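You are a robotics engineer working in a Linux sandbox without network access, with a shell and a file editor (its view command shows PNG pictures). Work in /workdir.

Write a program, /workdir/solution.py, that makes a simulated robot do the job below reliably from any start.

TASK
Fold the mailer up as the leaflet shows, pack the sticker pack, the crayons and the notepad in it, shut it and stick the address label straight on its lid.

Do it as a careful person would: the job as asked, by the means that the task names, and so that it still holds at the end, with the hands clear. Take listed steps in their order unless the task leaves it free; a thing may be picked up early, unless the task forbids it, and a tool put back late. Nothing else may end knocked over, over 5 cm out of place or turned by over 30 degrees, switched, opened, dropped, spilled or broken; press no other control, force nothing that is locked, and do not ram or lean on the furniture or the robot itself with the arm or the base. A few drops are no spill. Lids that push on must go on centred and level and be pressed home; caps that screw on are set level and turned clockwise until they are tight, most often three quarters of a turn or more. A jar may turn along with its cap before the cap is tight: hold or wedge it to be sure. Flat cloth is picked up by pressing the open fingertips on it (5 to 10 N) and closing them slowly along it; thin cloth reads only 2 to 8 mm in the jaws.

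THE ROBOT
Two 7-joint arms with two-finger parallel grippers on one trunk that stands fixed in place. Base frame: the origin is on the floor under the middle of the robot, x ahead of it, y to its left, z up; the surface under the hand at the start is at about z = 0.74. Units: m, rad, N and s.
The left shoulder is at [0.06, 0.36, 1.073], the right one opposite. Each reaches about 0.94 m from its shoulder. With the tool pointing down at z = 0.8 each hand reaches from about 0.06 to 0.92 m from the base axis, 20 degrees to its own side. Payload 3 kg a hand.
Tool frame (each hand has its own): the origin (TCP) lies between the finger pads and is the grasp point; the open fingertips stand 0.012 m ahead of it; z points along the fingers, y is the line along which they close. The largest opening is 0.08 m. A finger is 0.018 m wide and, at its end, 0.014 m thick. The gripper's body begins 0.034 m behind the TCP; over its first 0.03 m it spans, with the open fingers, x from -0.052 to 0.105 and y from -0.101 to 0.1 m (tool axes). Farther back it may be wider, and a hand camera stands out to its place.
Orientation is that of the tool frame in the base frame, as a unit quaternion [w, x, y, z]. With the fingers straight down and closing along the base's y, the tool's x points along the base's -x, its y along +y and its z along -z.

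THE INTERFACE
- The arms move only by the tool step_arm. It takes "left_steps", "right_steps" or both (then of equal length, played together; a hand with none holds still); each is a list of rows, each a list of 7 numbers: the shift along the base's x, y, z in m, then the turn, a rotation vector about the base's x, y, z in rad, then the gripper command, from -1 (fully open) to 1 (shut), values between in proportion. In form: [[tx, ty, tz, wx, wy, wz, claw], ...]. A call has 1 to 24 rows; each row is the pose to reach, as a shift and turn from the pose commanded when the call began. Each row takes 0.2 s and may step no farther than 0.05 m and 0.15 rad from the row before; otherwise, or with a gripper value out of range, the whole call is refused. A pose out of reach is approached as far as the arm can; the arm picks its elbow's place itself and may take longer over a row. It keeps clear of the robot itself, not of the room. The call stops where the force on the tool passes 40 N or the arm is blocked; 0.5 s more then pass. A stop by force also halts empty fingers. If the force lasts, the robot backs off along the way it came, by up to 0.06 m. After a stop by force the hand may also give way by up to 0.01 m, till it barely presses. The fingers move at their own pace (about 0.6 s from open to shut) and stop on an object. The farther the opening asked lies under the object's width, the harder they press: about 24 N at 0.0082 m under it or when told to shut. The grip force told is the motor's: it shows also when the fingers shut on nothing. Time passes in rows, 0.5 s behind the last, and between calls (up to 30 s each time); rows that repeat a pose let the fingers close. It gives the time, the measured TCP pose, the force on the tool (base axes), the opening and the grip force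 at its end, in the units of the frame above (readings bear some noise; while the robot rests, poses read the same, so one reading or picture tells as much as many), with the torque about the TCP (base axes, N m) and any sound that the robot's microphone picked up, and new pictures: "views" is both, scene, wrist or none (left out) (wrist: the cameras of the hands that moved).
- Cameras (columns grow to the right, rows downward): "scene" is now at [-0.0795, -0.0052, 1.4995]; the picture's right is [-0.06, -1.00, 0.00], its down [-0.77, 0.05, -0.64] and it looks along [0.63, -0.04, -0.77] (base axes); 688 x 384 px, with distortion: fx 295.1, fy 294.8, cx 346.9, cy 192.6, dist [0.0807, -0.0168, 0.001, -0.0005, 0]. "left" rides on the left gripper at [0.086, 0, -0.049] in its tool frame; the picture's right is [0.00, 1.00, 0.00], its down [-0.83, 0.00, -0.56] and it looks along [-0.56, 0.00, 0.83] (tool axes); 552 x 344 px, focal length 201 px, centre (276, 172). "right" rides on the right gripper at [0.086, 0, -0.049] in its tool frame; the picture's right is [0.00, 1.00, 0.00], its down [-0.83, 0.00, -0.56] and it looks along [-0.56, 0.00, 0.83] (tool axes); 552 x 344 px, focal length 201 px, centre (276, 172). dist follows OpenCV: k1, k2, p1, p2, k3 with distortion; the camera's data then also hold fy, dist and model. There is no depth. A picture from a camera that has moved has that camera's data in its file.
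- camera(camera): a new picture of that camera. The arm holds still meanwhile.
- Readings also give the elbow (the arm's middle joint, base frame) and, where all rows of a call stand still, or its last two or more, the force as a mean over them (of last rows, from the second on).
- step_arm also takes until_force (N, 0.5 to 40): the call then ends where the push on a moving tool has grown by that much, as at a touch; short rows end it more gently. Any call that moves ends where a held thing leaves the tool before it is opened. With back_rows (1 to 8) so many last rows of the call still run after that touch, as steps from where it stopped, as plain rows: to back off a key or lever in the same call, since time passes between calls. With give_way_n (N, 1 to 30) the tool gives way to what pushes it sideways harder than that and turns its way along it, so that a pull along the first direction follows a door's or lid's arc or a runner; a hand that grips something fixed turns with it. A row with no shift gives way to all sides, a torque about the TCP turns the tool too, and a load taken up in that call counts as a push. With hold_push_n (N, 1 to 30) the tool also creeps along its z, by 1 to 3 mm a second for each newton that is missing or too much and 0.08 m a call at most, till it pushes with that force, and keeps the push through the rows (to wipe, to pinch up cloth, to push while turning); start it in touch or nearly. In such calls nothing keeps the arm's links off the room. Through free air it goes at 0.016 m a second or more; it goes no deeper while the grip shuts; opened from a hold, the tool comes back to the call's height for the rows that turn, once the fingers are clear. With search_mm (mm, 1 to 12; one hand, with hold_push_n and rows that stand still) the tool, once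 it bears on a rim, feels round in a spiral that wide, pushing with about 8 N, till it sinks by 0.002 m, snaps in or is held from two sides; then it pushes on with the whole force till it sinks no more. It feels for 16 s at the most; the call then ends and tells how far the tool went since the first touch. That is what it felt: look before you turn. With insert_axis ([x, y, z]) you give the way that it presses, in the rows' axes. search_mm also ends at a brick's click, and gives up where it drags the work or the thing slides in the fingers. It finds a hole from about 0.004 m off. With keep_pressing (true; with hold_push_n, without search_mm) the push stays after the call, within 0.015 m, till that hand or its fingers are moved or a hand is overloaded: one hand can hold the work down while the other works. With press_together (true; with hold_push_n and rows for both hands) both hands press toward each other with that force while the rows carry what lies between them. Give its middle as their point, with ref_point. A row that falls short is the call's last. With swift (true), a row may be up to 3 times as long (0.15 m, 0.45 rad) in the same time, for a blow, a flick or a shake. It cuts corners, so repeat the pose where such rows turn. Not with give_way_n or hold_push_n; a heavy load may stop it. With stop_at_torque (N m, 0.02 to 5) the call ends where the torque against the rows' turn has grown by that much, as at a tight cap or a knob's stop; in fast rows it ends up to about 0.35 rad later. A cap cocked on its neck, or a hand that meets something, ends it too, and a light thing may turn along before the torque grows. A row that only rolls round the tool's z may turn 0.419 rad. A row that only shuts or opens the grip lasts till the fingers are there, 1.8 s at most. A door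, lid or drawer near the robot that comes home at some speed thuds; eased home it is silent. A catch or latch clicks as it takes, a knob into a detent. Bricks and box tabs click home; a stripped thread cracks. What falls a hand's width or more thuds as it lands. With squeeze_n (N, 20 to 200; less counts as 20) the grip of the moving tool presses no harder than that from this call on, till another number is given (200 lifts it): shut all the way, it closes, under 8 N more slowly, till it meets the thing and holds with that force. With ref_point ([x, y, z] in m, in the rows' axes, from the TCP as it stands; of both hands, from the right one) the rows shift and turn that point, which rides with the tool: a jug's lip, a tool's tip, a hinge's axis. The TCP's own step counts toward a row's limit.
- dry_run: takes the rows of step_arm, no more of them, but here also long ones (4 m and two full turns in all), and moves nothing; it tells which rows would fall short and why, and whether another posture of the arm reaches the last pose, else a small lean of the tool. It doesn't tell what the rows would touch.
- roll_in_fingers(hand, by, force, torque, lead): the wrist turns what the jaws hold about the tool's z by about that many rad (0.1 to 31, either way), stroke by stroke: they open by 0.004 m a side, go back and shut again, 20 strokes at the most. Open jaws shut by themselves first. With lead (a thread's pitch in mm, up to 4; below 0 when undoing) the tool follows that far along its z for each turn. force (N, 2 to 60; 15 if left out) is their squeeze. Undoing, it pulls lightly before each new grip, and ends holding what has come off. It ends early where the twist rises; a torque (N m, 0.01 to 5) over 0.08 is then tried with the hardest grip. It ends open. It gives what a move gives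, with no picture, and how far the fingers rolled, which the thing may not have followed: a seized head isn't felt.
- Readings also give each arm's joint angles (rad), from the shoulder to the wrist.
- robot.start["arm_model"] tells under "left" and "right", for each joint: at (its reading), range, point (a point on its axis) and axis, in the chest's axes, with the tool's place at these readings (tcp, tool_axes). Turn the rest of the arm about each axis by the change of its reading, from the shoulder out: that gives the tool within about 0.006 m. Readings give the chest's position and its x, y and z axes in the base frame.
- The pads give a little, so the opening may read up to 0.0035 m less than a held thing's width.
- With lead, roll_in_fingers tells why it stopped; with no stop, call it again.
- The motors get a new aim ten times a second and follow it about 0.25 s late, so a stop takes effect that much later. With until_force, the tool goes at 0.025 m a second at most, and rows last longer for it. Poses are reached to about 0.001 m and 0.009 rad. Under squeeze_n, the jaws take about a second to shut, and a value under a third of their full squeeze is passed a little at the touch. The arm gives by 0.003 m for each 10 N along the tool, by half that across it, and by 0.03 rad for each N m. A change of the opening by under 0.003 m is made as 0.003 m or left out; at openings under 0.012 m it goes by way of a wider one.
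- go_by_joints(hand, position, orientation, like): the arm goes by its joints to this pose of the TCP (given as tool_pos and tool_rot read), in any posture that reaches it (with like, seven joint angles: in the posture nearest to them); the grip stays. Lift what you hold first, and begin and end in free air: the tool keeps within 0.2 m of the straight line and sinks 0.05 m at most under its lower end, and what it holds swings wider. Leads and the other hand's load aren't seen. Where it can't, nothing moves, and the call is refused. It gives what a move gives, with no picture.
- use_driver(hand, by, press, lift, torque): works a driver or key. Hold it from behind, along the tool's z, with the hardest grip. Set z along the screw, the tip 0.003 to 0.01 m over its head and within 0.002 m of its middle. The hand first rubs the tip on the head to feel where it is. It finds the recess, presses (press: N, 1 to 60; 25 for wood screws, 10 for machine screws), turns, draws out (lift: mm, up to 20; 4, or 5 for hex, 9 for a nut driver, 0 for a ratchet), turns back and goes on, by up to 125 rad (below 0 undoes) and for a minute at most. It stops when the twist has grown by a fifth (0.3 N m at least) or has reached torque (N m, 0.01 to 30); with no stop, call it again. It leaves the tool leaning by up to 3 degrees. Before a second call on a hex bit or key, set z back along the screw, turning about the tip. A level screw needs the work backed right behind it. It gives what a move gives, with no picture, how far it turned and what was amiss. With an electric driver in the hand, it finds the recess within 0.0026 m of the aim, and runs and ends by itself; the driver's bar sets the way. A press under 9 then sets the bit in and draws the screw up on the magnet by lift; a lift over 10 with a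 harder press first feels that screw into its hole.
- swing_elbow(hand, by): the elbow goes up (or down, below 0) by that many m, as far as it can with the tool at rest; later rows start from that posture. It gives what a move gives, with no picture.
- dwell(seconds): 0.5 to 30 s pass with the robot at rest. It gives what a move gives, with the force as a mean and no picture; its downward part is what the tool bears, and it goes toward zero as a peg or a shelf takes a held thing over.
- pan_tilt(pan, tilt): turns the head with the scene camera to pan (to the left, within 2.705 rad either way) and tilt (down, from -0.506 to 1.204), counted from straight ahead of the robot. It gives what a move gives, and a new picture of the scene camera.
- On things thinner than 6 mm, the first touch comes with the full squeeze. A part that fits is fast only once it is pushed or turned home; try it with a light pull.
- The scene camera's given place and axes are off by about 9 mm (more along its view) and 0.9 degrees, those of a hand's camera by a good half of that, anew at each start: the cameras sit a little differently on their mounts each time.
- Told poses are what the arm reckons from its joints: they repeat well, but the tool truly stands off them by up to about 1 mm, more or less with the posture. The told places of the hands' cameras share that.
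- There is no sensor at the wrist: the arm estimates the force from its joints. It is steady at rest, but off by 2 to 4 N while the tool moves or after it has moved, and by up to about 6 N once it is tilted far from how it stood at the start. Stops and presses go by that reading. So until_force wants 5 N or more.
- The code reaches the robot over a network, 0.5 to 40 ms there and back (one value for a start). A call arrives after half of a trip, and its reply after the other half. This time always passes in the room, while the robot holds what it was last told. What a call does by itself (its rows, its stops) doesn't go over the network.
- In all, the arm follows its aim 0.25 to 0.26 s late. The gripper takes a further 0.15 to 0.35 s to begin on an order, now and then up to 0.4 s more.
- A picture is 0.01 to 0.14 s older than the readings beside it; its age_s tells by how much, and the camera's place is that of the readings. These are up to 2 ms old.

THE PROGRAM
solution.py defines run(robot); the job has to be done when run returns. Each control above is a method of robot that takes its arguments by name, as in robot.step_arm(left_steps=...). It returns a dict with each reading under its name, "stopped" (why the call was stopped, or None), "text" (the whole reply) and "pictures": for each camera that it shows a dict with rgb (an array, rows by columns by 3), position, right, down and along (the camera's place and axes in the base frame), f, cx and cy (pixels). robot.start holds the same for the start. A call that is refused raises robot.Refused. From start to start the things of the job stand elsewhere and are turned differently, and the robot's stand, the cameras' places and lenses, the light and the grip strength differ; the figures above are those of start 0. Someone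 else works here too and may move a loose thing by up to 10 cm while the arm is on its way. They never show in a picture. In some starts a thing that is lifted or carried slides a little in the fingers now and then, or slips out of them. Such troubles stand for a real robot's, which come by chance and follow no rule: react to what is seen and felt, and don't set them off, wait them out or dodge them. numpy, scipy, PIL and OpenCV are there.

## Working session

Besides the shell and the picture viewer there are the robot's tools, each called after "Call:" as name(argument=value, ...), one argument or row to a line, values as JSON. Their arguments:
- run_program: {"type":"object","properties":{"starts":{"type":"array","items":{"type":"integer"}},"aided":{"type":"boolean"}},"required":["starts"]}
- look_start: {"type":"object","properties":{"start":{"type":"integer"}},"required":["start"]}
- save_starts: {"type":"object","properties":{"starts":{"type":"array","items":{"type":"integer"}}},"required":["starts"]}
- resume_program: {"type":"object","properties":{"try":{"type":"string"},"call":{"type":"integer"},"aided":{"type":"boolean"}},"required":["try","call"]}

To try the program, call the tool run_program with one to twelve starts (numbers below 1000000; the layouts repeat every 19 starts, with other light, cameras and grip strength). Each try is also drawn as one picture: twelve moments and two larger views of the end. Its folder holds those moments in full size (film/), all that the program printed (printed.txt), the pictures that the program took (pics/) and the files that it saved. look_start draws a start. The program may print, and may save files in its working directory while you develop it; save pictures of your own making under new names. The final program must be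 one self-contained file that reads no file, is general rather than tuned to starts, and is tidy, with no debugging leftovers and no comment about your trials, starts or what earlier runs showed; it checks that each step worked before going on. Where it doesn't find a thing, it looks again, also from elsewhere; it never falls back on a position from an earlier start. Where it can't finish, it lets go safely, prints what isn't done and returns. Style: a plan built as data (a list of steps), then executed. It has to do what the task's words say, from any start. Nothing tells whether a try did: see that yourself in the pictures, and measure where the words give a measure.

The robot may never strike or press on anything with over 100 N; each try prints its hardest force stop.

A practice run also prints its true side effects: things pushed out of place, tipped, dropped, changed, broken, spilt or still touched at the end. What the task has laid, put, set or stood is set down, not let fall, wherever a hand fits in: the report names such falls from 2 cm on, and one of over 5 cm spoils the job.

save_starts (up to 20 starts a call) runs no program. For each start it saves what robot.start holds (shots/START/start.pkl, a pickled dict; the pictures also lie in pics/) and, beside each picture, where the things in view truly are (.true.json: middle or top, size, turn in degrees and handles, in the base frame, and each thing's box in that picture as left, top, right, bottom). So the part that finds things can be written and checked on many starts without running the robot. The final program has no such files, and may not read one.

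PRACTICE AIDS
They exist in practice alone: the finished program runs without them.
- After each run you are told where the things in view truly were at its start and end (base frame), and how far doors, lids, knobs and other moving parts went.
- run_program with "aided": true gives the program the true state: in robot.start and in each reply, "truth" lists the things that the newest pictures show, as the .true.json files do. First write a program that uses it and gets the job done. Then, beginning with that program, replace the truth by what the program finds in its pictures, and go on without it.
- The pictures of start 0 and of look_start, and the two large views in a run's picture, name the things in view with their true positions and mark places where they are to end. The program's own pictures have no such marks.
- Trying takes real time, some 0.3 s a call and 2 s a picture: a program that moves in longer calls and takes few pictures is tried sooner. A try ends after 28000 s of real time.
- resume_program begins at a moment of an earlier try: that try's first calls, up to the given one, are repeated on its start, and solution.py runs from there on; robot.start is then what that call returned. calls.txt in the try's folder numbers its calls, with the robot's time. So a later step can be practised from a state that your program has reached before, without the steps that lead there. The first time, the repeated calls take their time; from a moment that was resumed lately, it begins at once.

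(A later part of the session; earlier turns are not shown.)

```bash
cd /workdir && cat build.sh && wc -l src/*.py && cat src/a_core.py
```

```text
#!/bin/bash
# build.sh                      -> final program
# build.sh 'python args' [state.pkl] -> practice build: practise(robot, args)
cd /workdir; cat src/[a-f]_*.py > solution.py
if [ -n "$1" ]; then
  python3 - "$1" "$2" <<'PY'
import sys,re,base64
src=open('solution.py').read()
h=open('harness.py').read()
# let the plan's steps dispatch to the logging subclass
src=src.replace("return lambda job: method(job, *arguments)","return lambda job: getattr(job, method.__name__)(*arguments)").replace(", Job.locate)",", call(Job.locate))")
st=repr(base64.b64encode(open(sys.argv[2],'rb').read()).decode()) if sys.argv[2] else 'None'
extra=open('probe.py').read() if 'plan=' in sys.argv[1] else ''
open('solution.py','w').write(src+h+extra+f"\nSTATE={st}\ndef run(robot):\n    practise(robot,state=STATE,{sys.argv[1]})\n")
if sys.argv[2]:
    import pickle,zlib; print('resume at call',pickle.loads(zlib.decompress(open(sys.argv[2],'rb').read()))['n'])
PY
fi
python3 -m py_compile solution.py && wc -l solution.py
  280 src/a_core.py
   95 src/b_model.py
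  305 src/c_eyes.py
  332 src/d_bench.py
  517 src/e_job.py
   82 src/f_plan.py
 1611 total
"""Fold a mailer from its flat blank, pack it, shut it and label it."""
import re
from collections import namedtuple
from functools import partial

import cv2
import numpy as np
from scipy.ndimage import distance_transform_edt, grey_erosion, map_coordinates
from scipy.optimize import least_squares
from scipy.spatial.transform import Rotation

HANDS = ("left", "right")
OTHER = {"left": "right", "right": "left"}
SIDE = {"left": -1, "right": 1}
UP = np.array([0.0, 0.0, 1.0])
TABLE = 0.74                # m above the floor
FINGERTIP = 12.0            # mm ahead of the TCP
PALM = -34.0                # mm ahead of the TCP
WIDEST = 80.0               # mm between the open pads
GIVE = 0.3                  # mm that an arm yields for each newton
TOUCH = 1.7                 # mm a row at which fingers come down on something hard
TWIST_FROM = {"left": -250.0, "right": -110.0}   # where each wrist's full turn begins, degrees
ELBOW_ROOM = {"left": 0.44, "right": 0.5}        # m that an elbow may stand out to its side
ELBOW_SWING = 15.0          # degrees that an elbow may swing in toward the other arm

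Pose = namedtuple("Pose", "place axes gap")


class Trouble(Exception):
    """A step did not come out as it should."""


# ---------------------------------------------------------------- geometry

def turn(axis, degrees):
    return cv2.Rodrigues(np.asarray(axis, float) / np.linalg.norm(axis) * np.radians(degrees))[0]


def heading(degrees):
    return np.array([np.cos(np.radians(degrees)), np.sin(np.radians(degrees)), 0.0])


def span(start, end, step):
    return np.linspace(start, end, int(np.ceil(abs(end - start) / step)) + 1)


def wrap(degrees, period=360.0):
    return (degrees + period / 2) % period - period / 2


def angle_between(axes_a, axes_b):
    return np.linalg.norm(Rotation.from_matrix(axes_b @ axes_a.T).as_rotvec())


def attitude(camera, lean=0.0, toward=0.0):
    """Tool axes: fingers down, camera to the given side, then the hand leant over by `lean`."""
    return turn(heading(toward + 90), lean) @ turn(UP, camera) @ np.diag([1.0, -1.0, -1.0])


def tilt_and_twist(hand, axes):
    """Splits tool axes into a lean and a twist that lies in this wrist's range."""
    normal = np.cross(-UP, axes[:, 2])
    size = np.linalg.norm(normal)
    tilt = normal / size * np.arctan2(size, -axes[2, 2]) if size > 1e-9 else np.zeros(3)
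    camera = Rotation.from_rotvec(-tilt).apply(axes[:, 0])
    twist = np.degrees(np.arctan2(camera[1], camera[0])) - 180
    return tilt, (twist - TWIST_FROM[hand]) % 360 + TWIST_FROM[hand]


def between(hand, start, end, share):
    """The pose that share of the way from start to end, never through the wrist's dead angle."""
    (tilt_a, twist_a), (tilt_b, twist_b) = (tilt_and_twist(hand, p.axes) for p in (start, end))
    tilt = Rotation.from_rotvec(tilt_a + (tilt_b - tilt_a) * share).as_matrix()
    return Pose(start.place + (end.place - start.place) * share,
                tilt @ attitude(180 + twist_a + (twist_b - twist_a) * share),
                start.gap + (end.gap - start.gap) * share)


class Frame:
    """Millimetre coordinates on the table. With side -1, X is mirrored: one recipe serves both hands."""

    def __init__(self, origin, yaw, side=1):
        self.origin, self.yaw, self.side = np.array(origin, float), float(yaw), side
        self.axes = turn(UP, yaw) @ np.diag([side, 1.0, 1.0])

    def of(self, hand):
        """The same frame with X running out to that hand's side."""
        return Frame(self.origin, self.yaw, SIDE[hand])

    def moved(self, dx, dy, degrees=0.0):
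        """The frame shifted by so many mm along the base's x and y, and turned."""
        return Frame(self.origin + (dx / 1000, dy / 1000, 0), self.yaw + degrees, self.side)

    def sloped(self, degrees):
        """The frame with its Y running downhill by that much."""
        frame = Frame(self.origin, self.yaw, self.side)
        frame.axes = self.axes @ turn((1, 0, 0), -degrees)
        return frame

    def world(self, point):
        return self.origin + np.asarray(point, float) @ self.axes.T / 1000

    def local(self, point):
        return (np.asarray(point, float) - self.origin) @ self.axes * 1000

    def pose(self, at, axes, gap=0.0, point=(0.0, 0.0, FINGERTIP)):
        """The pose that brings `point` of the tool (mm, tool axes) to `at`."""
        place = self.world(np.asarray(at, float) - axes @ np.asarray(point, float))
        return Pose(place, self.axes @ axes @ np.diag([1.0, self.side, 1.0]), float(gap))


def shifted(pose, millimetres):
    return pose._replace(place=pose.place + np.asarray(millimetres) / 1000)


def raised(pose, millimetres):
    return shifted(pose, UP * millimetres)


def drawn_back(pose, millimetres):
    return shifted(pose, -pose.axes[:, 2] * millimetres)


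def opened(pose, gap):
    return pose._replace(gap=float(gap))


def leading_corner(axes, direction, gap=0.0):
    """The point of the fingertips (tool axes) that lies farthest in a direction."""
    along = np.asarray(direction, float) @ axes
    soft = np.clip(along[:2] / 0.25, -1, 1)
    return np.array([9.0 * soft[0], (14.0 + gap / 2) * soft[1], FINGERTIP])


# ---------------------------------------------------------------- arms

class Chain:
    """An arm's joints, for watching its posture."""

    def __init__(self, hand, model, chest):
        self.side = SIDE[hand]
        self.at, self.axes = np.array(model["at"]), np.array(model["axis"])
        self.points = np.array([*model["point"], model["tcp"]]) + chest
        self.tool = Rotation.from_matrix(np.transpose(model["tool_axes"])).as_matrix()

    def links(self, joints):
        """A point on each joint's axis and the TCP, the joints' axes, and the tool's axes."""
        points, axes, tool = self.points.copy(), self.axes.copy(), self.tool
        for k, change in enumerate(joints - self.at):
            rotation = turn(axes[k], np.degrees(change))
            points[k:], axes[k:] = (points[k:] - points[k]) @ rotation.T + points[k], axes[k:] @ rotation.T
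            tool = rotation @ tool
        return points, axes, tool

    def swing(self, joints):
        """How many degrees the elbow stands outward of its highest place."""
        shoulder, elbow, wrist = self.links(joints)[0][[1, 3, 5]]
        outward = np.cross(wrist - shoulder, UP)
        upward = np.cross(outward, wrist - shoulder) / np.linalg.norm(wrist - shoulder)
        return np.degrees(np.arctan2(self.side * (elbow - shoulder) @ outward, (elbow - shoulder) @ upward))


class Arms:
    """Moves the hands through lists of poses and keeps the latest readings."""

    def __init__(self, robot):
        self.robot, self.reply = robot, robot.start
        self.aim = {hand: self.measured(hand) for hand in HANDS}
        self.clicks = 0
        self.chains = {hand: Chain(hand, robot.start["arm_model"][hand], robot.start["chest position"])
                       for hand in HANDS}

    def measured(self, hand):
        axes = Rotation.from_quat(np.roll(self.reply[hand + "_tool_rot"], -1)).as_matrix()
        return Pose(np.array(self.reply[hand + "_tool_pos"]), axes, min(self.opening(hand), WIDEST))

    def opening(self, hand):
        return max(0.0, 1000 * self.reply[hand + "_opening"])

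    def grip_force(self, hand):
        return self.reply[hand + "_grip_force"]

    def tip(self, hand):
        pose = self.measured(hand)
        return pose.place + pose.axes[:, 2] * FINGERTIP / 1000

    def wound_up(self, hand):
        """Whether the upper arm or the forearm is rolled far from its rest."""
        return np.abs(np.array(self.reply[hand + "_joint angles"])[[2, 4]]).max() > 0.35

    def _rows(self, routes, pace, swing):
        rows = {hand: [self.aim[hand]] for hand in routes}
        for leg in range(max(map(len, routes.values()))):
            ends = {hand: (rows[hand][-1], route[min(leg, len(route) - 1)]) for hand, route in routes.items()}
            count = 1
            for hand, (start, end) in ends.items():
                samples = [between(hand, start, end, share).axes for share in np.linspace(0, 1, 9)]
                angle = 8 * max(angle_between(a, b) for a, b in zip(samples, samples[1:]))
                length = 1000 * np.linalg.norm(end.place - start.place)
                count = max(count, int(np.ceil(max(length / pace, angle / swing) - 1e-6)))
            for hand, (start, end) in ends.items():
                rows[hand] += [between(hand, start, end, (k + 1) / count) for k in range(count)]
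        return {hand: poses[1:] for hand, poses in rows.items()}

    def move(self, routes, pace=40.0, swing=0.13, rest=0, may_stop=False, **options):
        """Plays each hand's list of poses, at most `pace` mm a row. Tells whether it ran to the end."""
        resting = {hand: [pose] for hand, pose in self.aim.items() if hand not in routes}
        rows = {hand: poses + poses[-1:] * rest for hand, poses in self._rows(routes, pace, swing).items()}
        way = {hand: [self.aim[hand], *poses] for hand, poses in rows.items()}
        while any(rows.values()):
            count = min(self._rows_in_call(hand, poses) for hand, poses in rows.items())
            stop = self._call({hand: poses[:count] for hand, poses in rows.items()}, **options)
            lost = re.search(r"row (\d+) \((left|right) hand.*left the tool", stop)
            sprang = lost and self.aim[lost[2]].gap     # card that springs away from half-open fingers passes for a lost load
            if stop and resting:
                self._call(self._rows(resting, TOUCH, swing))     # a stop also takes the other hand's push away
            if stop and not (sprang or may_stop):
                self._retrace(way, pace, swing)
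                raise Trouble("a move was stopped: " + stop)
            if stop and not sprang:
                return False
            if sprang:
                rows = self._rows({hand: poses[int(lost[1]):] for hand, poses in rows.items()}, pace, swing)
            else:
                rows = {hand: poses[count:] for hand, poses in rows.items()}
            self._mind_elbows(routes)
        return True

    def _retrace(self, way, pace, swing):
        """Takes the hands back through the poses by which they have come."""
        apart = sum(np.linalg.norm([pose.place - self.aim[hand].place for pose in poses], axis=1) for hand, poses in way.items())
        self.move({hand: poses[apart.argmin()::-1] for hand, poses in way.items()}, pace, swing, may_stop=True)

    def _call(self, rows, **options):
        """Plays the rows in one call and tells why it stopped, if it did."""
        steps = {hand + "_steps": [self._step(hand, pose) for pose in poses] for hand, poses in rows.items()}
        self.reply = self.robot.step_arm(**steps, **options)
        self.clicks += self.reply["text"].partition("heard:")[2].partition("\n")[0].count("click")
        self.aim.update({hand: poses[-1] for hand, poses in rows.items()})
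        short = any(np.linalg.norm(self.measured(hand).place - self.aim[hand].place) > 0.02 for hand in rows)
        stop = self.reply["stopped"] or "it fell short" * short
        if stop:
            self.aim = {hand: opened(self.measured(hand), pose.gap) for hand, pose in self.aim.items()}
        return stop

    def _mind_elbows(self, hands):
        for hand in hands:
            strayed = self.chains[hand].swing(np.array(self.reply[hand + "_joint angles"])) < -ELBOW_SWING
            if strayed or abs(self.reply[hand + "_elbow"][1]) > ELBOW_ROOM[hand]:
                self.reply = self.robot.swing_elbow(hand=hand, by=0.1)

    def _rows_in_call(self, hand, poses):
        """An elbow wanders as the hand turns, so a call ends once the hand has turned some way."""
        turned = [angle_between(self.aim[hand].axes, pose.axes) for pose in poses[:24]]
        return next((k for k, angle in enumerate(turned) if angle > max(0.45, turned[0])), len(turned))

    def _step(self, hand, pose):
        aim = self.aim[hand]
        rotation = Rotation.from_matrix(pose.axes @ aim.axes.T).as_rotvec()
        return [float(v) for v in (*(pose.place - aim.place), *rotation, np.clip(1 - 2 * pose.gap / WIDEST, -1, 1))]

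    def go(self, hand, *poses, **options):
        return self.move({hand: list(poses)}, **options)

    def grip(self, hand, gap, **options):
        """Opens or shuts the fingers where they stand and gives the opening that they reach."""
        self.go(hand, opened(self.aim[hand], gap), rest=2, **options)
        return self.opening(hand)

    def take_posture(self, hand, joints, pose=None):
        """Goes by the joints to a pose, by default the present one, in the posture nearest to `joints`."""
        aim = self.aim[hand] = opened(pose or self.aim[hand], self.aim[hand].gap)
        orientation = np.roll(Rotation.from_matrix(aim.axes).as_quat(), 1)
        self.reply = self.robot.go_by_joints(hand=hand, position=aim.place.tolist(),
                                             orientation=orientation.tolist(), like=list(joints))

    def wait(self, seconds):
        while seconds > 0:
            self.reply = self.robot.dwell(seconds=float(np.clip(seconds, 0.5, 30)))
            seconds -= 30
```

```bash
cd /workdir && cat src/d_bench.py
```

```text
# ---------------------------------------------------------------- looking about and moving the mailer

INWARD, AHEAD, OUTWARD, BEHIND = 180.0, 90.0, 0.0, 270.0     # bearings in a hand's own frame
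CAMERAS = ("scene", *HANDS)
ELBOWS_UP = (0.08, -0.32, 0.0, 2.79, 0.0, 0.67, 0.08)
HOLD_POSTURE = (0.8, 0.2, -0.1, 2.7, 1.0, 0.5, -1.9)
LOOKOUTS = ((0.40, 0.34), (0.52, 0.42), (0.42, 0.47), (0.60, 0.33))     # x and sideways distance, m
TRAY_FLOOR = TABLE + 0.004
FEEDER_TOP = TABLE + 0.075
OVERHANG = 29.0             # mm of the front wall that stick out over the table's edge
GOOD_FIT = 0.62             # share of the mailer's outline that has to match the views
SEEN_CLOSELY = {"left": {"left front ear", "left back ear", "tuck flap"}, "right": {"right front ear", "right back ear"}}

# The room that a step needs round the mailer, as (X from, X to, Y from, Y to, what it passes above), in mm.
# X runs out to the side of the hand that does the step.
BOX = [(-102, 102, -62, 62, LOW), (-140, 140, 40, 110, OVER_TRAY), (-90, 90, 110, 135, OVER_FEEDER)]
FLAPS = [(-222, 222, -60, 60, LOW), (-150, 150, -115, 115, LOW)]
SLIDE_ROOM = [(190, 260, 0, 55, OVER_TRAY), (100, 170, 100, 140, OVER_TRAY)]
BLANK = FLAPS + [(-136, 136, 140, 210, LOW), (-83, 83, 210, 283, LOW)]


class Bench:
    """What is known of the table and of the mailer on it, and the ways to shift the mailer."""

    def __init__(self, robot):
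        self.robot, self.arms = robot, Arms(robot)
        self.mounts = {camera: np.zeros(6) for camera in CAMERAS}
        self.gains = {}
        self.mailer = Frame((0.5, 0.0, TABLE), -90)     # the frame of the mailer's base
        self.bends = {}                                 # degrees that each crease is bent
        self.unsure = set()                             # creases that were bent since the last check
        self.edge = self.room = self.label = None
        self.items = {}
        self.holder, self.lean = None, 0.0              # the hand that pinches the front wall
        self.loads = {}                                 # for each hand, what it carries and the pose where it took that
        self.attempt = 0

    # -- looking

    def look(self, *cameras):
        views = []
        for camera in cameras:
            picture = self.robot.camera(camera=camera)["pictures"][camera]
            if camera not in self.gains:
                self.gains[camera] = white_balance(picture)
            views.append(View(camera, picture, self.mounts[camera], self.gains[camera]))
        return views

    def expect(self, bends):
        """Notes the bends that a move is about to leave in the card."""
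        self.bends.update(bends)
        self.unsure.update(name for name in bends if not name.endswith(("wall top", "inner wall")))

    def forget_lost_items(self):
        """The label is too thin to be felt between the fingers, but an item that is gone shows in the opening."""
        self.loads = {hand: (name, pose) for hand, (name, pose) in self.loads.items()
                      if name not in ITEMS or self.arms.opening(hand) > ITEMS[name].size[0] - 6}

    def free_hands(self):
        return [hand for hand in HANDS if hand != self.holder]

    def parked(self, hand, mailer=None, shift=0.0):
        """A pose clear of the mailer from which the hand's camera sees it."""
        x, y, _ = (mailer or self.mailer).origin
        y = min(y - 0.33, -0.3) if hand == "right" else np.clip(y + 0.33, 0.27, 0.43)
        frame = Frame((np.clip(x - 0.05, 0.42, 0.48), y, TABLE), -90, SIDE[hand])
        return frame.pose((0, -shift, 200 + shift), attitude(-50), self.arms.aim[hand].gap if hand in self.loads else WIDEST)

    def aside(self, hand, pose, outward, up=0.0):
        return shifted(pose, self.mailer.of(hand).axes @ (outward, 0, up))

    def park(self, shift=0.0):
        self.retire({hand: self.parked(hand, shift=shift) for hand in self.free_hands()})

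    def retire(self, poses):
        """Takes hands that are clear of everything to these poses, with the elbows up and the wrists unwound."""
        arms = self.arms
        away = [hand for hand, pose in poses.items() if np.linalg.norm(arms.aim[hand].place - pose.place) > 0.06]
        for hand in list(filter(arms.wound_up, away)):
            arms.take_posture(hand, ELBOWS_UP, shifted(poses[hand], (0, -50 * SIDE[hand], 50)))
            away.remove(hand)
        arms.move({hand: [pose] for hand, pose in poses.items()}, rest=1)
        for hand in filter(arms.wound_up, away):
            arms.take_posture(hand, ELBOWS_UP)

    def lookout(self, hand, number):
        x, aside = LOOKOUTS[number % len(LOOKOUTS)]
        aside = max(aside, 0.3 - SIDE[hand] * self.mailer.origin[1] * bool(self.bends))
        return Frame((x, 0, TABLE), -90, SIDE[hand]).pose((1000 * aside, 0, 240), attitude(BEHIND), WIDEST)

    def seek(self, hand, what, find, views=()):
        """Finds a thing in the views at hand, else in new ones from other places."""
        for number in range(len(LOOKOUTS) + 1):
            if number:
                self.arms.go(hand, self.lookout(hand, number - 1), rest=1)
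                views = self.look(hand, "scene")
            found = next(filter(None, map(find, views)), None)
            if found:
                return found
        raise Trouble(f"no sign of the {what}")

    def seek_item(self, name, views=()):
        self.items[name] = self.seek("left", name, lambda view: find_item(view, ITEMS[name], TRAY_FLOOR, 5.0), views)

    @staticmethod
    def label_on_feeder(view):
        plane = Frame((0.58, -0.38, FEEDER_TOP), -90)
        found = find_label(view, plane, 300, 135)
        return found and Frame(plane.world((*found[:2], 0)), plane.yaw + found[2])

    def seek_label(self, views=()):
        self.label = self.seek("right", "label", self.label_on_feeder, views)

    def survey(self):
        """Finds everything on the table. Seen from three sides, the flat blank also shows how the cameras sit."""
        arms = self.arms
        self.retire({hand: self.lookout(hand, self.attempt) for hand in HANDS})
        self.robot.pan_tilt(pan=0.0, tilt=0.92)
        views = self.look(*CAMERAS)
        guesses = [search_mailer(views, Frame((0.5, 0.0, TABLE), yaw), {}, 240, 30) for yaw in range(0, 360, 60)]
        fits = [fit_mailer(views, guess, {}, mounts=self.mounts, reaches=(14, 10, 6, 3)) for guess in guesses]
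        self.mailer = max(fits, key=lambda fit: fit[2])[0]
        square = Frame(self.mailer.origin, -90)
        for at, camera in (((140, -70, 240), -60), ((140, 30, 180), 10)):
            arms.move({hand: [square.of(hand).pose(at, attitude(camera), WIDEST)] for hand in HANDS}, rest=2)
            views += self.look(*HANDS)
        self.mailer, _, share = fit_mailer(views, self.mailer, {}, mounts=self.mounts, reaches=(14, 10, 6, 3, 2, 2))
        self.edge = find_table_edge(views[:-2], self.mailer.origin[1])     # the last two views graze the edge
        if share < 0.8 or self.edge is None:
            raise Trouble("the blank and the table's edge are not clearly seen")
        for name in ITEMS:
            self.seek_item(name, [view for view in views if view.camera == "left"])
        self.seek_label([view for view in views if view.camera == "right"])
        self.room = Room(views, self.edge, np.mean([item.origin for item in self.items.values()], axis=0), self.label.origin)

    def close_ups(self, gauged):
        """Views from nearby of those creases whose panels may be seen edge on from afar."""
        views = []
        for hand in self.free_hands():
            if SEEN_CLOSELY[hand] & set(gauged):
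                self.arms.go(hand, self.mailer.of(hand).pose((150, -10, 230), attitude(OUTWARD, 20, OUTWARD), WIDEST), rest=1)
                views += self.look(hand)
        return views

    def locate(self, *gauged):
        """Parks the free hands and finds the mailer, its lid's bends and those of the `gauged` creases."""
        close_ups = self.close_ups(gauged)
        for shift in (0, 50, 100):
            self.park(shift)
            views = close_ups + self.look("scene", *self.free_hands())
            for reach in (0, 140):
                frame = search_mailer(views, self.mailer, self.bends, reach, 40) if reach else self.mailer
                frame, bends, share = self._match(views, frame, gauged)
                if share > GOOD_FIT:
                    self.mailer, self.bends = frame, bends
                    return
        raise Trouble("the mailer is not clearly seen")

    def may_rock(self):
        """While the back wall is low, a raised front wall lets the mailer rest on its base or on its lid."""
        return bool("front wall" in self.bends and self.bends["back wall"] < 45)

    def _match(self, views, frame, gauged):
        bends = dict(self.bends)
        gauged = ["base"] * self.may_rock() + [name for name in PANELS if name in gauged and name != "base"]
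        loose = sorted({*gauged, "back wall", "lid"}) if bends else []
        for _ in range(2):
            for name in gauged:
                bends.update(gauge_bend(views, frame, bends, name))
            before = frame
            frame, bends, share = fit_mailer(views, frame, bends, loose)
            if share > GOOD_FIT and np.linalg.norm(before.local(frame.origin)) < 4:
                break
        return frame, bends, share

    def approach(self, routes, **options):
        """Takes the hands near the mailer and makes sure that it has not been moved meanwhile."""
        self.arms.move(routes, **options)
        if np.median([stray_share(view, self.mailer, self.bends) for view in self.look("scene", *self.free_hands())]) > 0.045:
            raise Trouble("the mailer is no longer where it was")

    # -- choosing where the mailer is to stand

    @staticmethod
    def spots(places, hand, points):
        """For each place (x, y, yaw) of the mailer, where points (X, Y) of a hand's frame lie on the table."""
        spots = np.array([SIDE[hand] * x + 1j * y for x, y in points]) / 1000
        spots = places[:, :1] + 1j * places[:, 1:2] + np.exp(1j * np.radians(places[:, 2:])) * spots
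        return np.stack([spots.real, spots.imag], -1)

    def place(self):
        return np.array([[*self.mailer.origin[:2], self.mailer.yaw]])

    def clearance(self, places, needs, hand="right"):
        """For each place of the mailer, the mm that are left round the room it needs."""
        gaps = [np.full(len(places), np.inf)]
        for x0, x1, y0, y1, level in needs:
            border = [(x, y) for x in span(x0, x1, 20) for y in span(y0, y1, 20) if x in (x0, x1) or y in (y0, y1)]
            gaps.append(self.room.gap(self.spots(places, hand, border), level).min(1))
        return np.min(gaps, axis=0)

    def from_shoulder(self, places, hand, point):
        """For each place of the mailer, the mm from a hand's shoulder to a point (X, Y) of its frame."""
        return 1000 * np.linalg.norm(self.spots(places, hand, [point])[:, 0] - self.arms.chains[hand].points[1, :2], axis=1)

    def cramp(self, places, hand):
        """For each place of the mailer, the mm by which that hand's wrist would come too near its shoulder."""
        return np.maximum(320 - self.from_shoulder(places, hand, (190, -110)), 280 - self.from_shoulder(places, hand, (300, 0))).clip(0)

    def drawback(self, places, liked, needs, hand="right"):
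        """For each place of the mailer, how much speaks against it: its distance from the `liked` one and any lack of room."""
        return (((places - liked) / (0.018, 0.036, 5.0)) ** 2).sum(1) + np.maximum(24 - self.clearance(places, needs, hand), 0) ** 2 / 7

    def way_to_work(self, needs, hand, body, hands=HANDS, crowding=lambda places: 0):
        """The frames through which the mailer gets to a place with room for a step, its `body` grazing nothing on the way."""
        grid = np.stack(np.meshgrid(span(max(0.36, self.edge + 0.075), 0.58, 0.01), span(-0.26, 0.16, 0.01), span(-115, -65, 5)), -1)
        places, shape = grid.reshape(-1, 3), grid.shape[:3]
        toll = np.maximum(12 - self.clearance(places, body, hand), 0) ** 2 / 20 + self.cramp(places, self.holder) ** 2 / 200
        strides = np.linalg.norm(np.mgrid[-1:2, -1:2, -1:2], axis=0) / 10
        cost = np.full(shape, np.inf)
        cost.flat[np.linalg.norm(wrap(places - self.place()) / (0.01, 0.01, 5), axis=1).argmin()] = 0
        for _ in range(sum(shape)):
            cost = np.minimum(cost, grey_erosion(cost, structure=-strides, mode="nearest") + toll.reshape(shape))
        drawback = cost.ravel() + self.drawback(places, (0.47, 0.0, -90), body + needs, hand) + crowding(places)
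        drawback += sum(self.cramp(places, each) ** 2 for each in hands) / 12
        drawback[SIDE[hand] * (places[:, 2] + 90) < -11] = np.inf       # that hand would have to lean on its shoulder
        cell, way, cost = np.array(np.unravel_index(drawback.argmin(), shape)), [], np.pad(cost, 1, constant_values=np.inf)
        while not way or cost[tuple(cell + 1)] > 0:
            x, y, yaw = grid[tuple(cell)]
            way.insert(0, Frame((x, y, TABLE), yaw))
            cell = cell - 1 + np.unravel_index((cost[tuple(slice(k, k + 3) for k in cell)] + np.where(strides, strides, np.inf)).argmin(), (3, 3, 3))
        return way

    def best_place(self, xs, ys, yaw, liked, needs, body=(), crowding=lambda places: 0):
        """The frame near `liked` that has room for a step, and for the blank's `body` on the straight way there."""
        places = np.stack(np.meshgrid(xs, ys, yaw), -1).reshape(-1, 3)
        here = np.array([*self.mailer.origin[:2], yaw + wrap(self.mailer.yaw - yaw)])
        on_way = np.min([self.clearance(here + (places - here) * share, body) for share in (0.25, 0.5, 0.75)], axis=0)
        x, y, _ = places[np.argmin(self.drawback(places, (*liked, yaw), [*body, *needs]) - 4 * np.minimum(on_way, 8) + crowding(places))]
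        return Frame((x, y, TABLE), yaw)

    # -- sliding the flat blank

    def bring_to_edge(self, needs, crowding):
        """Slides the blank till its front wall sticks out squarely over the table's edge."""
        x, ys = self.edge + (117 - OVERHANG) / 1000, span(-0.26, 0.16, 0.01)
        goal = self.best_place([x], ys, -90, (x, -0.04), needs, crowding=crowding)
        for _ in range(12):
            across, ahead, _ = goal.local(self.mailer.origin)
            angle = wrap(goal.yaw - self.mailer.yaw)
            if abs(across) < 14 and abs(ahead) < 4 and abs(angle) < 3:
                return
            stop = goal
            if abs(angle) > 45:
                yaw = self.mailer.yaw + angle / np.ceil(abs(angle) / 45)
                stop = self.best_place(span(x - 0.02, x + 0.15, 0.01), ys, yaw, goal.origin[:2], [], BLANK)
            self.slide(stop)
            self.locate()
        raise Trouble("the blank does not follow the fingers")

    def slide(self, goal):
        """One stroke of both hands, pressed on the blank. It is longer by what the arms give and the fingers slip."""
        arms, start = self.arms, self.mailer
        angle, shift = wrap(goal.yaw - start.yaw), goal.origin - start.origin
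        angle = 1.35 * angle + np.clip(angle, -1, 1)
        shift *= 1.08 + 0.004 / max(np.linalg.norm(shift), 0.004)
        askew = wrap(start.yaw + angle / 2 + 90)
        askew -= np.clip(askew, *np.clip(30 - abs(angle) / 2, 0, 20) * np.array([-1, 1]))
        places = self.place() + np.outer((0, 0.5, 1), (*shift[:2], angle)) - (0, 0, askew)
        apart = {"left": 130, "right": 120 if self.clearance(places, SLIDE_ROOM).min() > 3 else 62}
        def fingers(hand, share, height):
            blank = Frame(start.origin + shift * share, start.yaw + angle * share)
            frame = Frame(blank.world((0, 15, 0)), blank.yaw - askew, SIDE[hand])
            axes = attitude(OUTWARD, 15, 40 - SIDE[hand] * wrap(frame.yaw + 90))        # never leaning toward the shoulder
            return frame.pose((apart[hand], 0, height + np.abs(axes[2, :2]) @ (9, 14)), axes)
        self.approach({hand: [fingers(hand, 0, 120)] for hand in HANDS})
        arms.move({hand: [fingers(hand, 0, 7)] for hand in HANDS})
        arms.move({hand: [fingers(hand, 0, -1)] for hand in HANDS}, pace=TOUCH)
        arms.move({hand: [fingers(hand, share, -1) for share in span(0, 1, 0.125)] for hand in HANDS}, pace=6, swing=0.05, may_stop=True)
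        arms.move({hand: [raised(arms.aim[hand], 90)] for hand in HANDS})

    # -- holding the mailer by its front wall

    def wall_grip(self, hand, frame=None, lift=0.0, gap=0.0):
        """The pose of a hand that pinches the front wall, with the mailer standing at `frame`."""
        at = (80 - self.lean / 5, -59, 46 + lift + self.lean / 15)
        return (frame or self.mailer).of(hand).pose(at, attitude(OUTWARD, self.lean, OUTWARD), gap, (0, 0, 0))

    def take_hold(self, hand, lean):
        if (self.holder, self.lean) == (hand, lean):
            return
        arms = self.arms
        if self.holder:
            self.let_go()
            self.locate()
        self.lean = lean
        around = self.wall_grip(hand, gap=56)
        before = shifted(around, -18 * self.mailer.axes[:, 1])
        arms.go(hand, self.parked(hand, shift=50))
        arms.take_posture(hand, HOLD_POSTURE, raised(shifted(before, self.mailer.of(hand).axes @ (35, -25, 0)), 80))
        self.approach({hand: [raised(before, 50)]})
        arms.go(hand, before, around, pace=25)
        self.holder = hand
        if not 1.0 < arms.grip(hand, 0) < 8.0:
            raise Trouble("the front wall is not between the fingers")
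        self.bends["front wall"] = 90

    def carry(self, way):
        """Draws the mailer over the table through these frames and holds it down at the last."""
        hand, other, goal = self.holder, OTHER[self.holder], way[-1]
        if np.linalg.norm(self.mailer.local(goal.origin)) > 12 or abs(wrap(goal.yaw - self.mailer.yaw)) > 3:
            self.arms.move({hand: [self.wall_grip(hand, frame, 2) for frame in (self.mailer, *way)],
                            other: [self.parked(other, frame) for frame in (self.mailer, *way)]}, pace=14, swing=0.05)
            self.mailer = goal
        self.arms.go(hand, self.wall_grip(hand, lift=-3 - self.lean / 12), pace=2)
        if self.arms.opening(hand) < 1.0:
            raise Trouble("the front wall has slipped out of the fingers")
        self.locate()

    def let_go(self):
        hand, arms, ahead = self.holder, self.arms, self.mailer.axes[:, 1]
        self.holder = None
        arms.grip(hand, 56)
        before = shifted(arms.aim[hand], -18 * ahead)
        arms.go(hand, before, raised(before, 55), raised(shifted(before, self.mailer.of(hand).axes @ (35, -25, 0)), 80))

    def press(self, hand, pose, newtons):
        """Sets the fingers down on the card at `pose` and leans on it."""
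        self.arms.go(hand, raised(pose, 5))
        self.arms.go(hand, raised(pose, -GIVE * newtons), pace=TOUCH)
```

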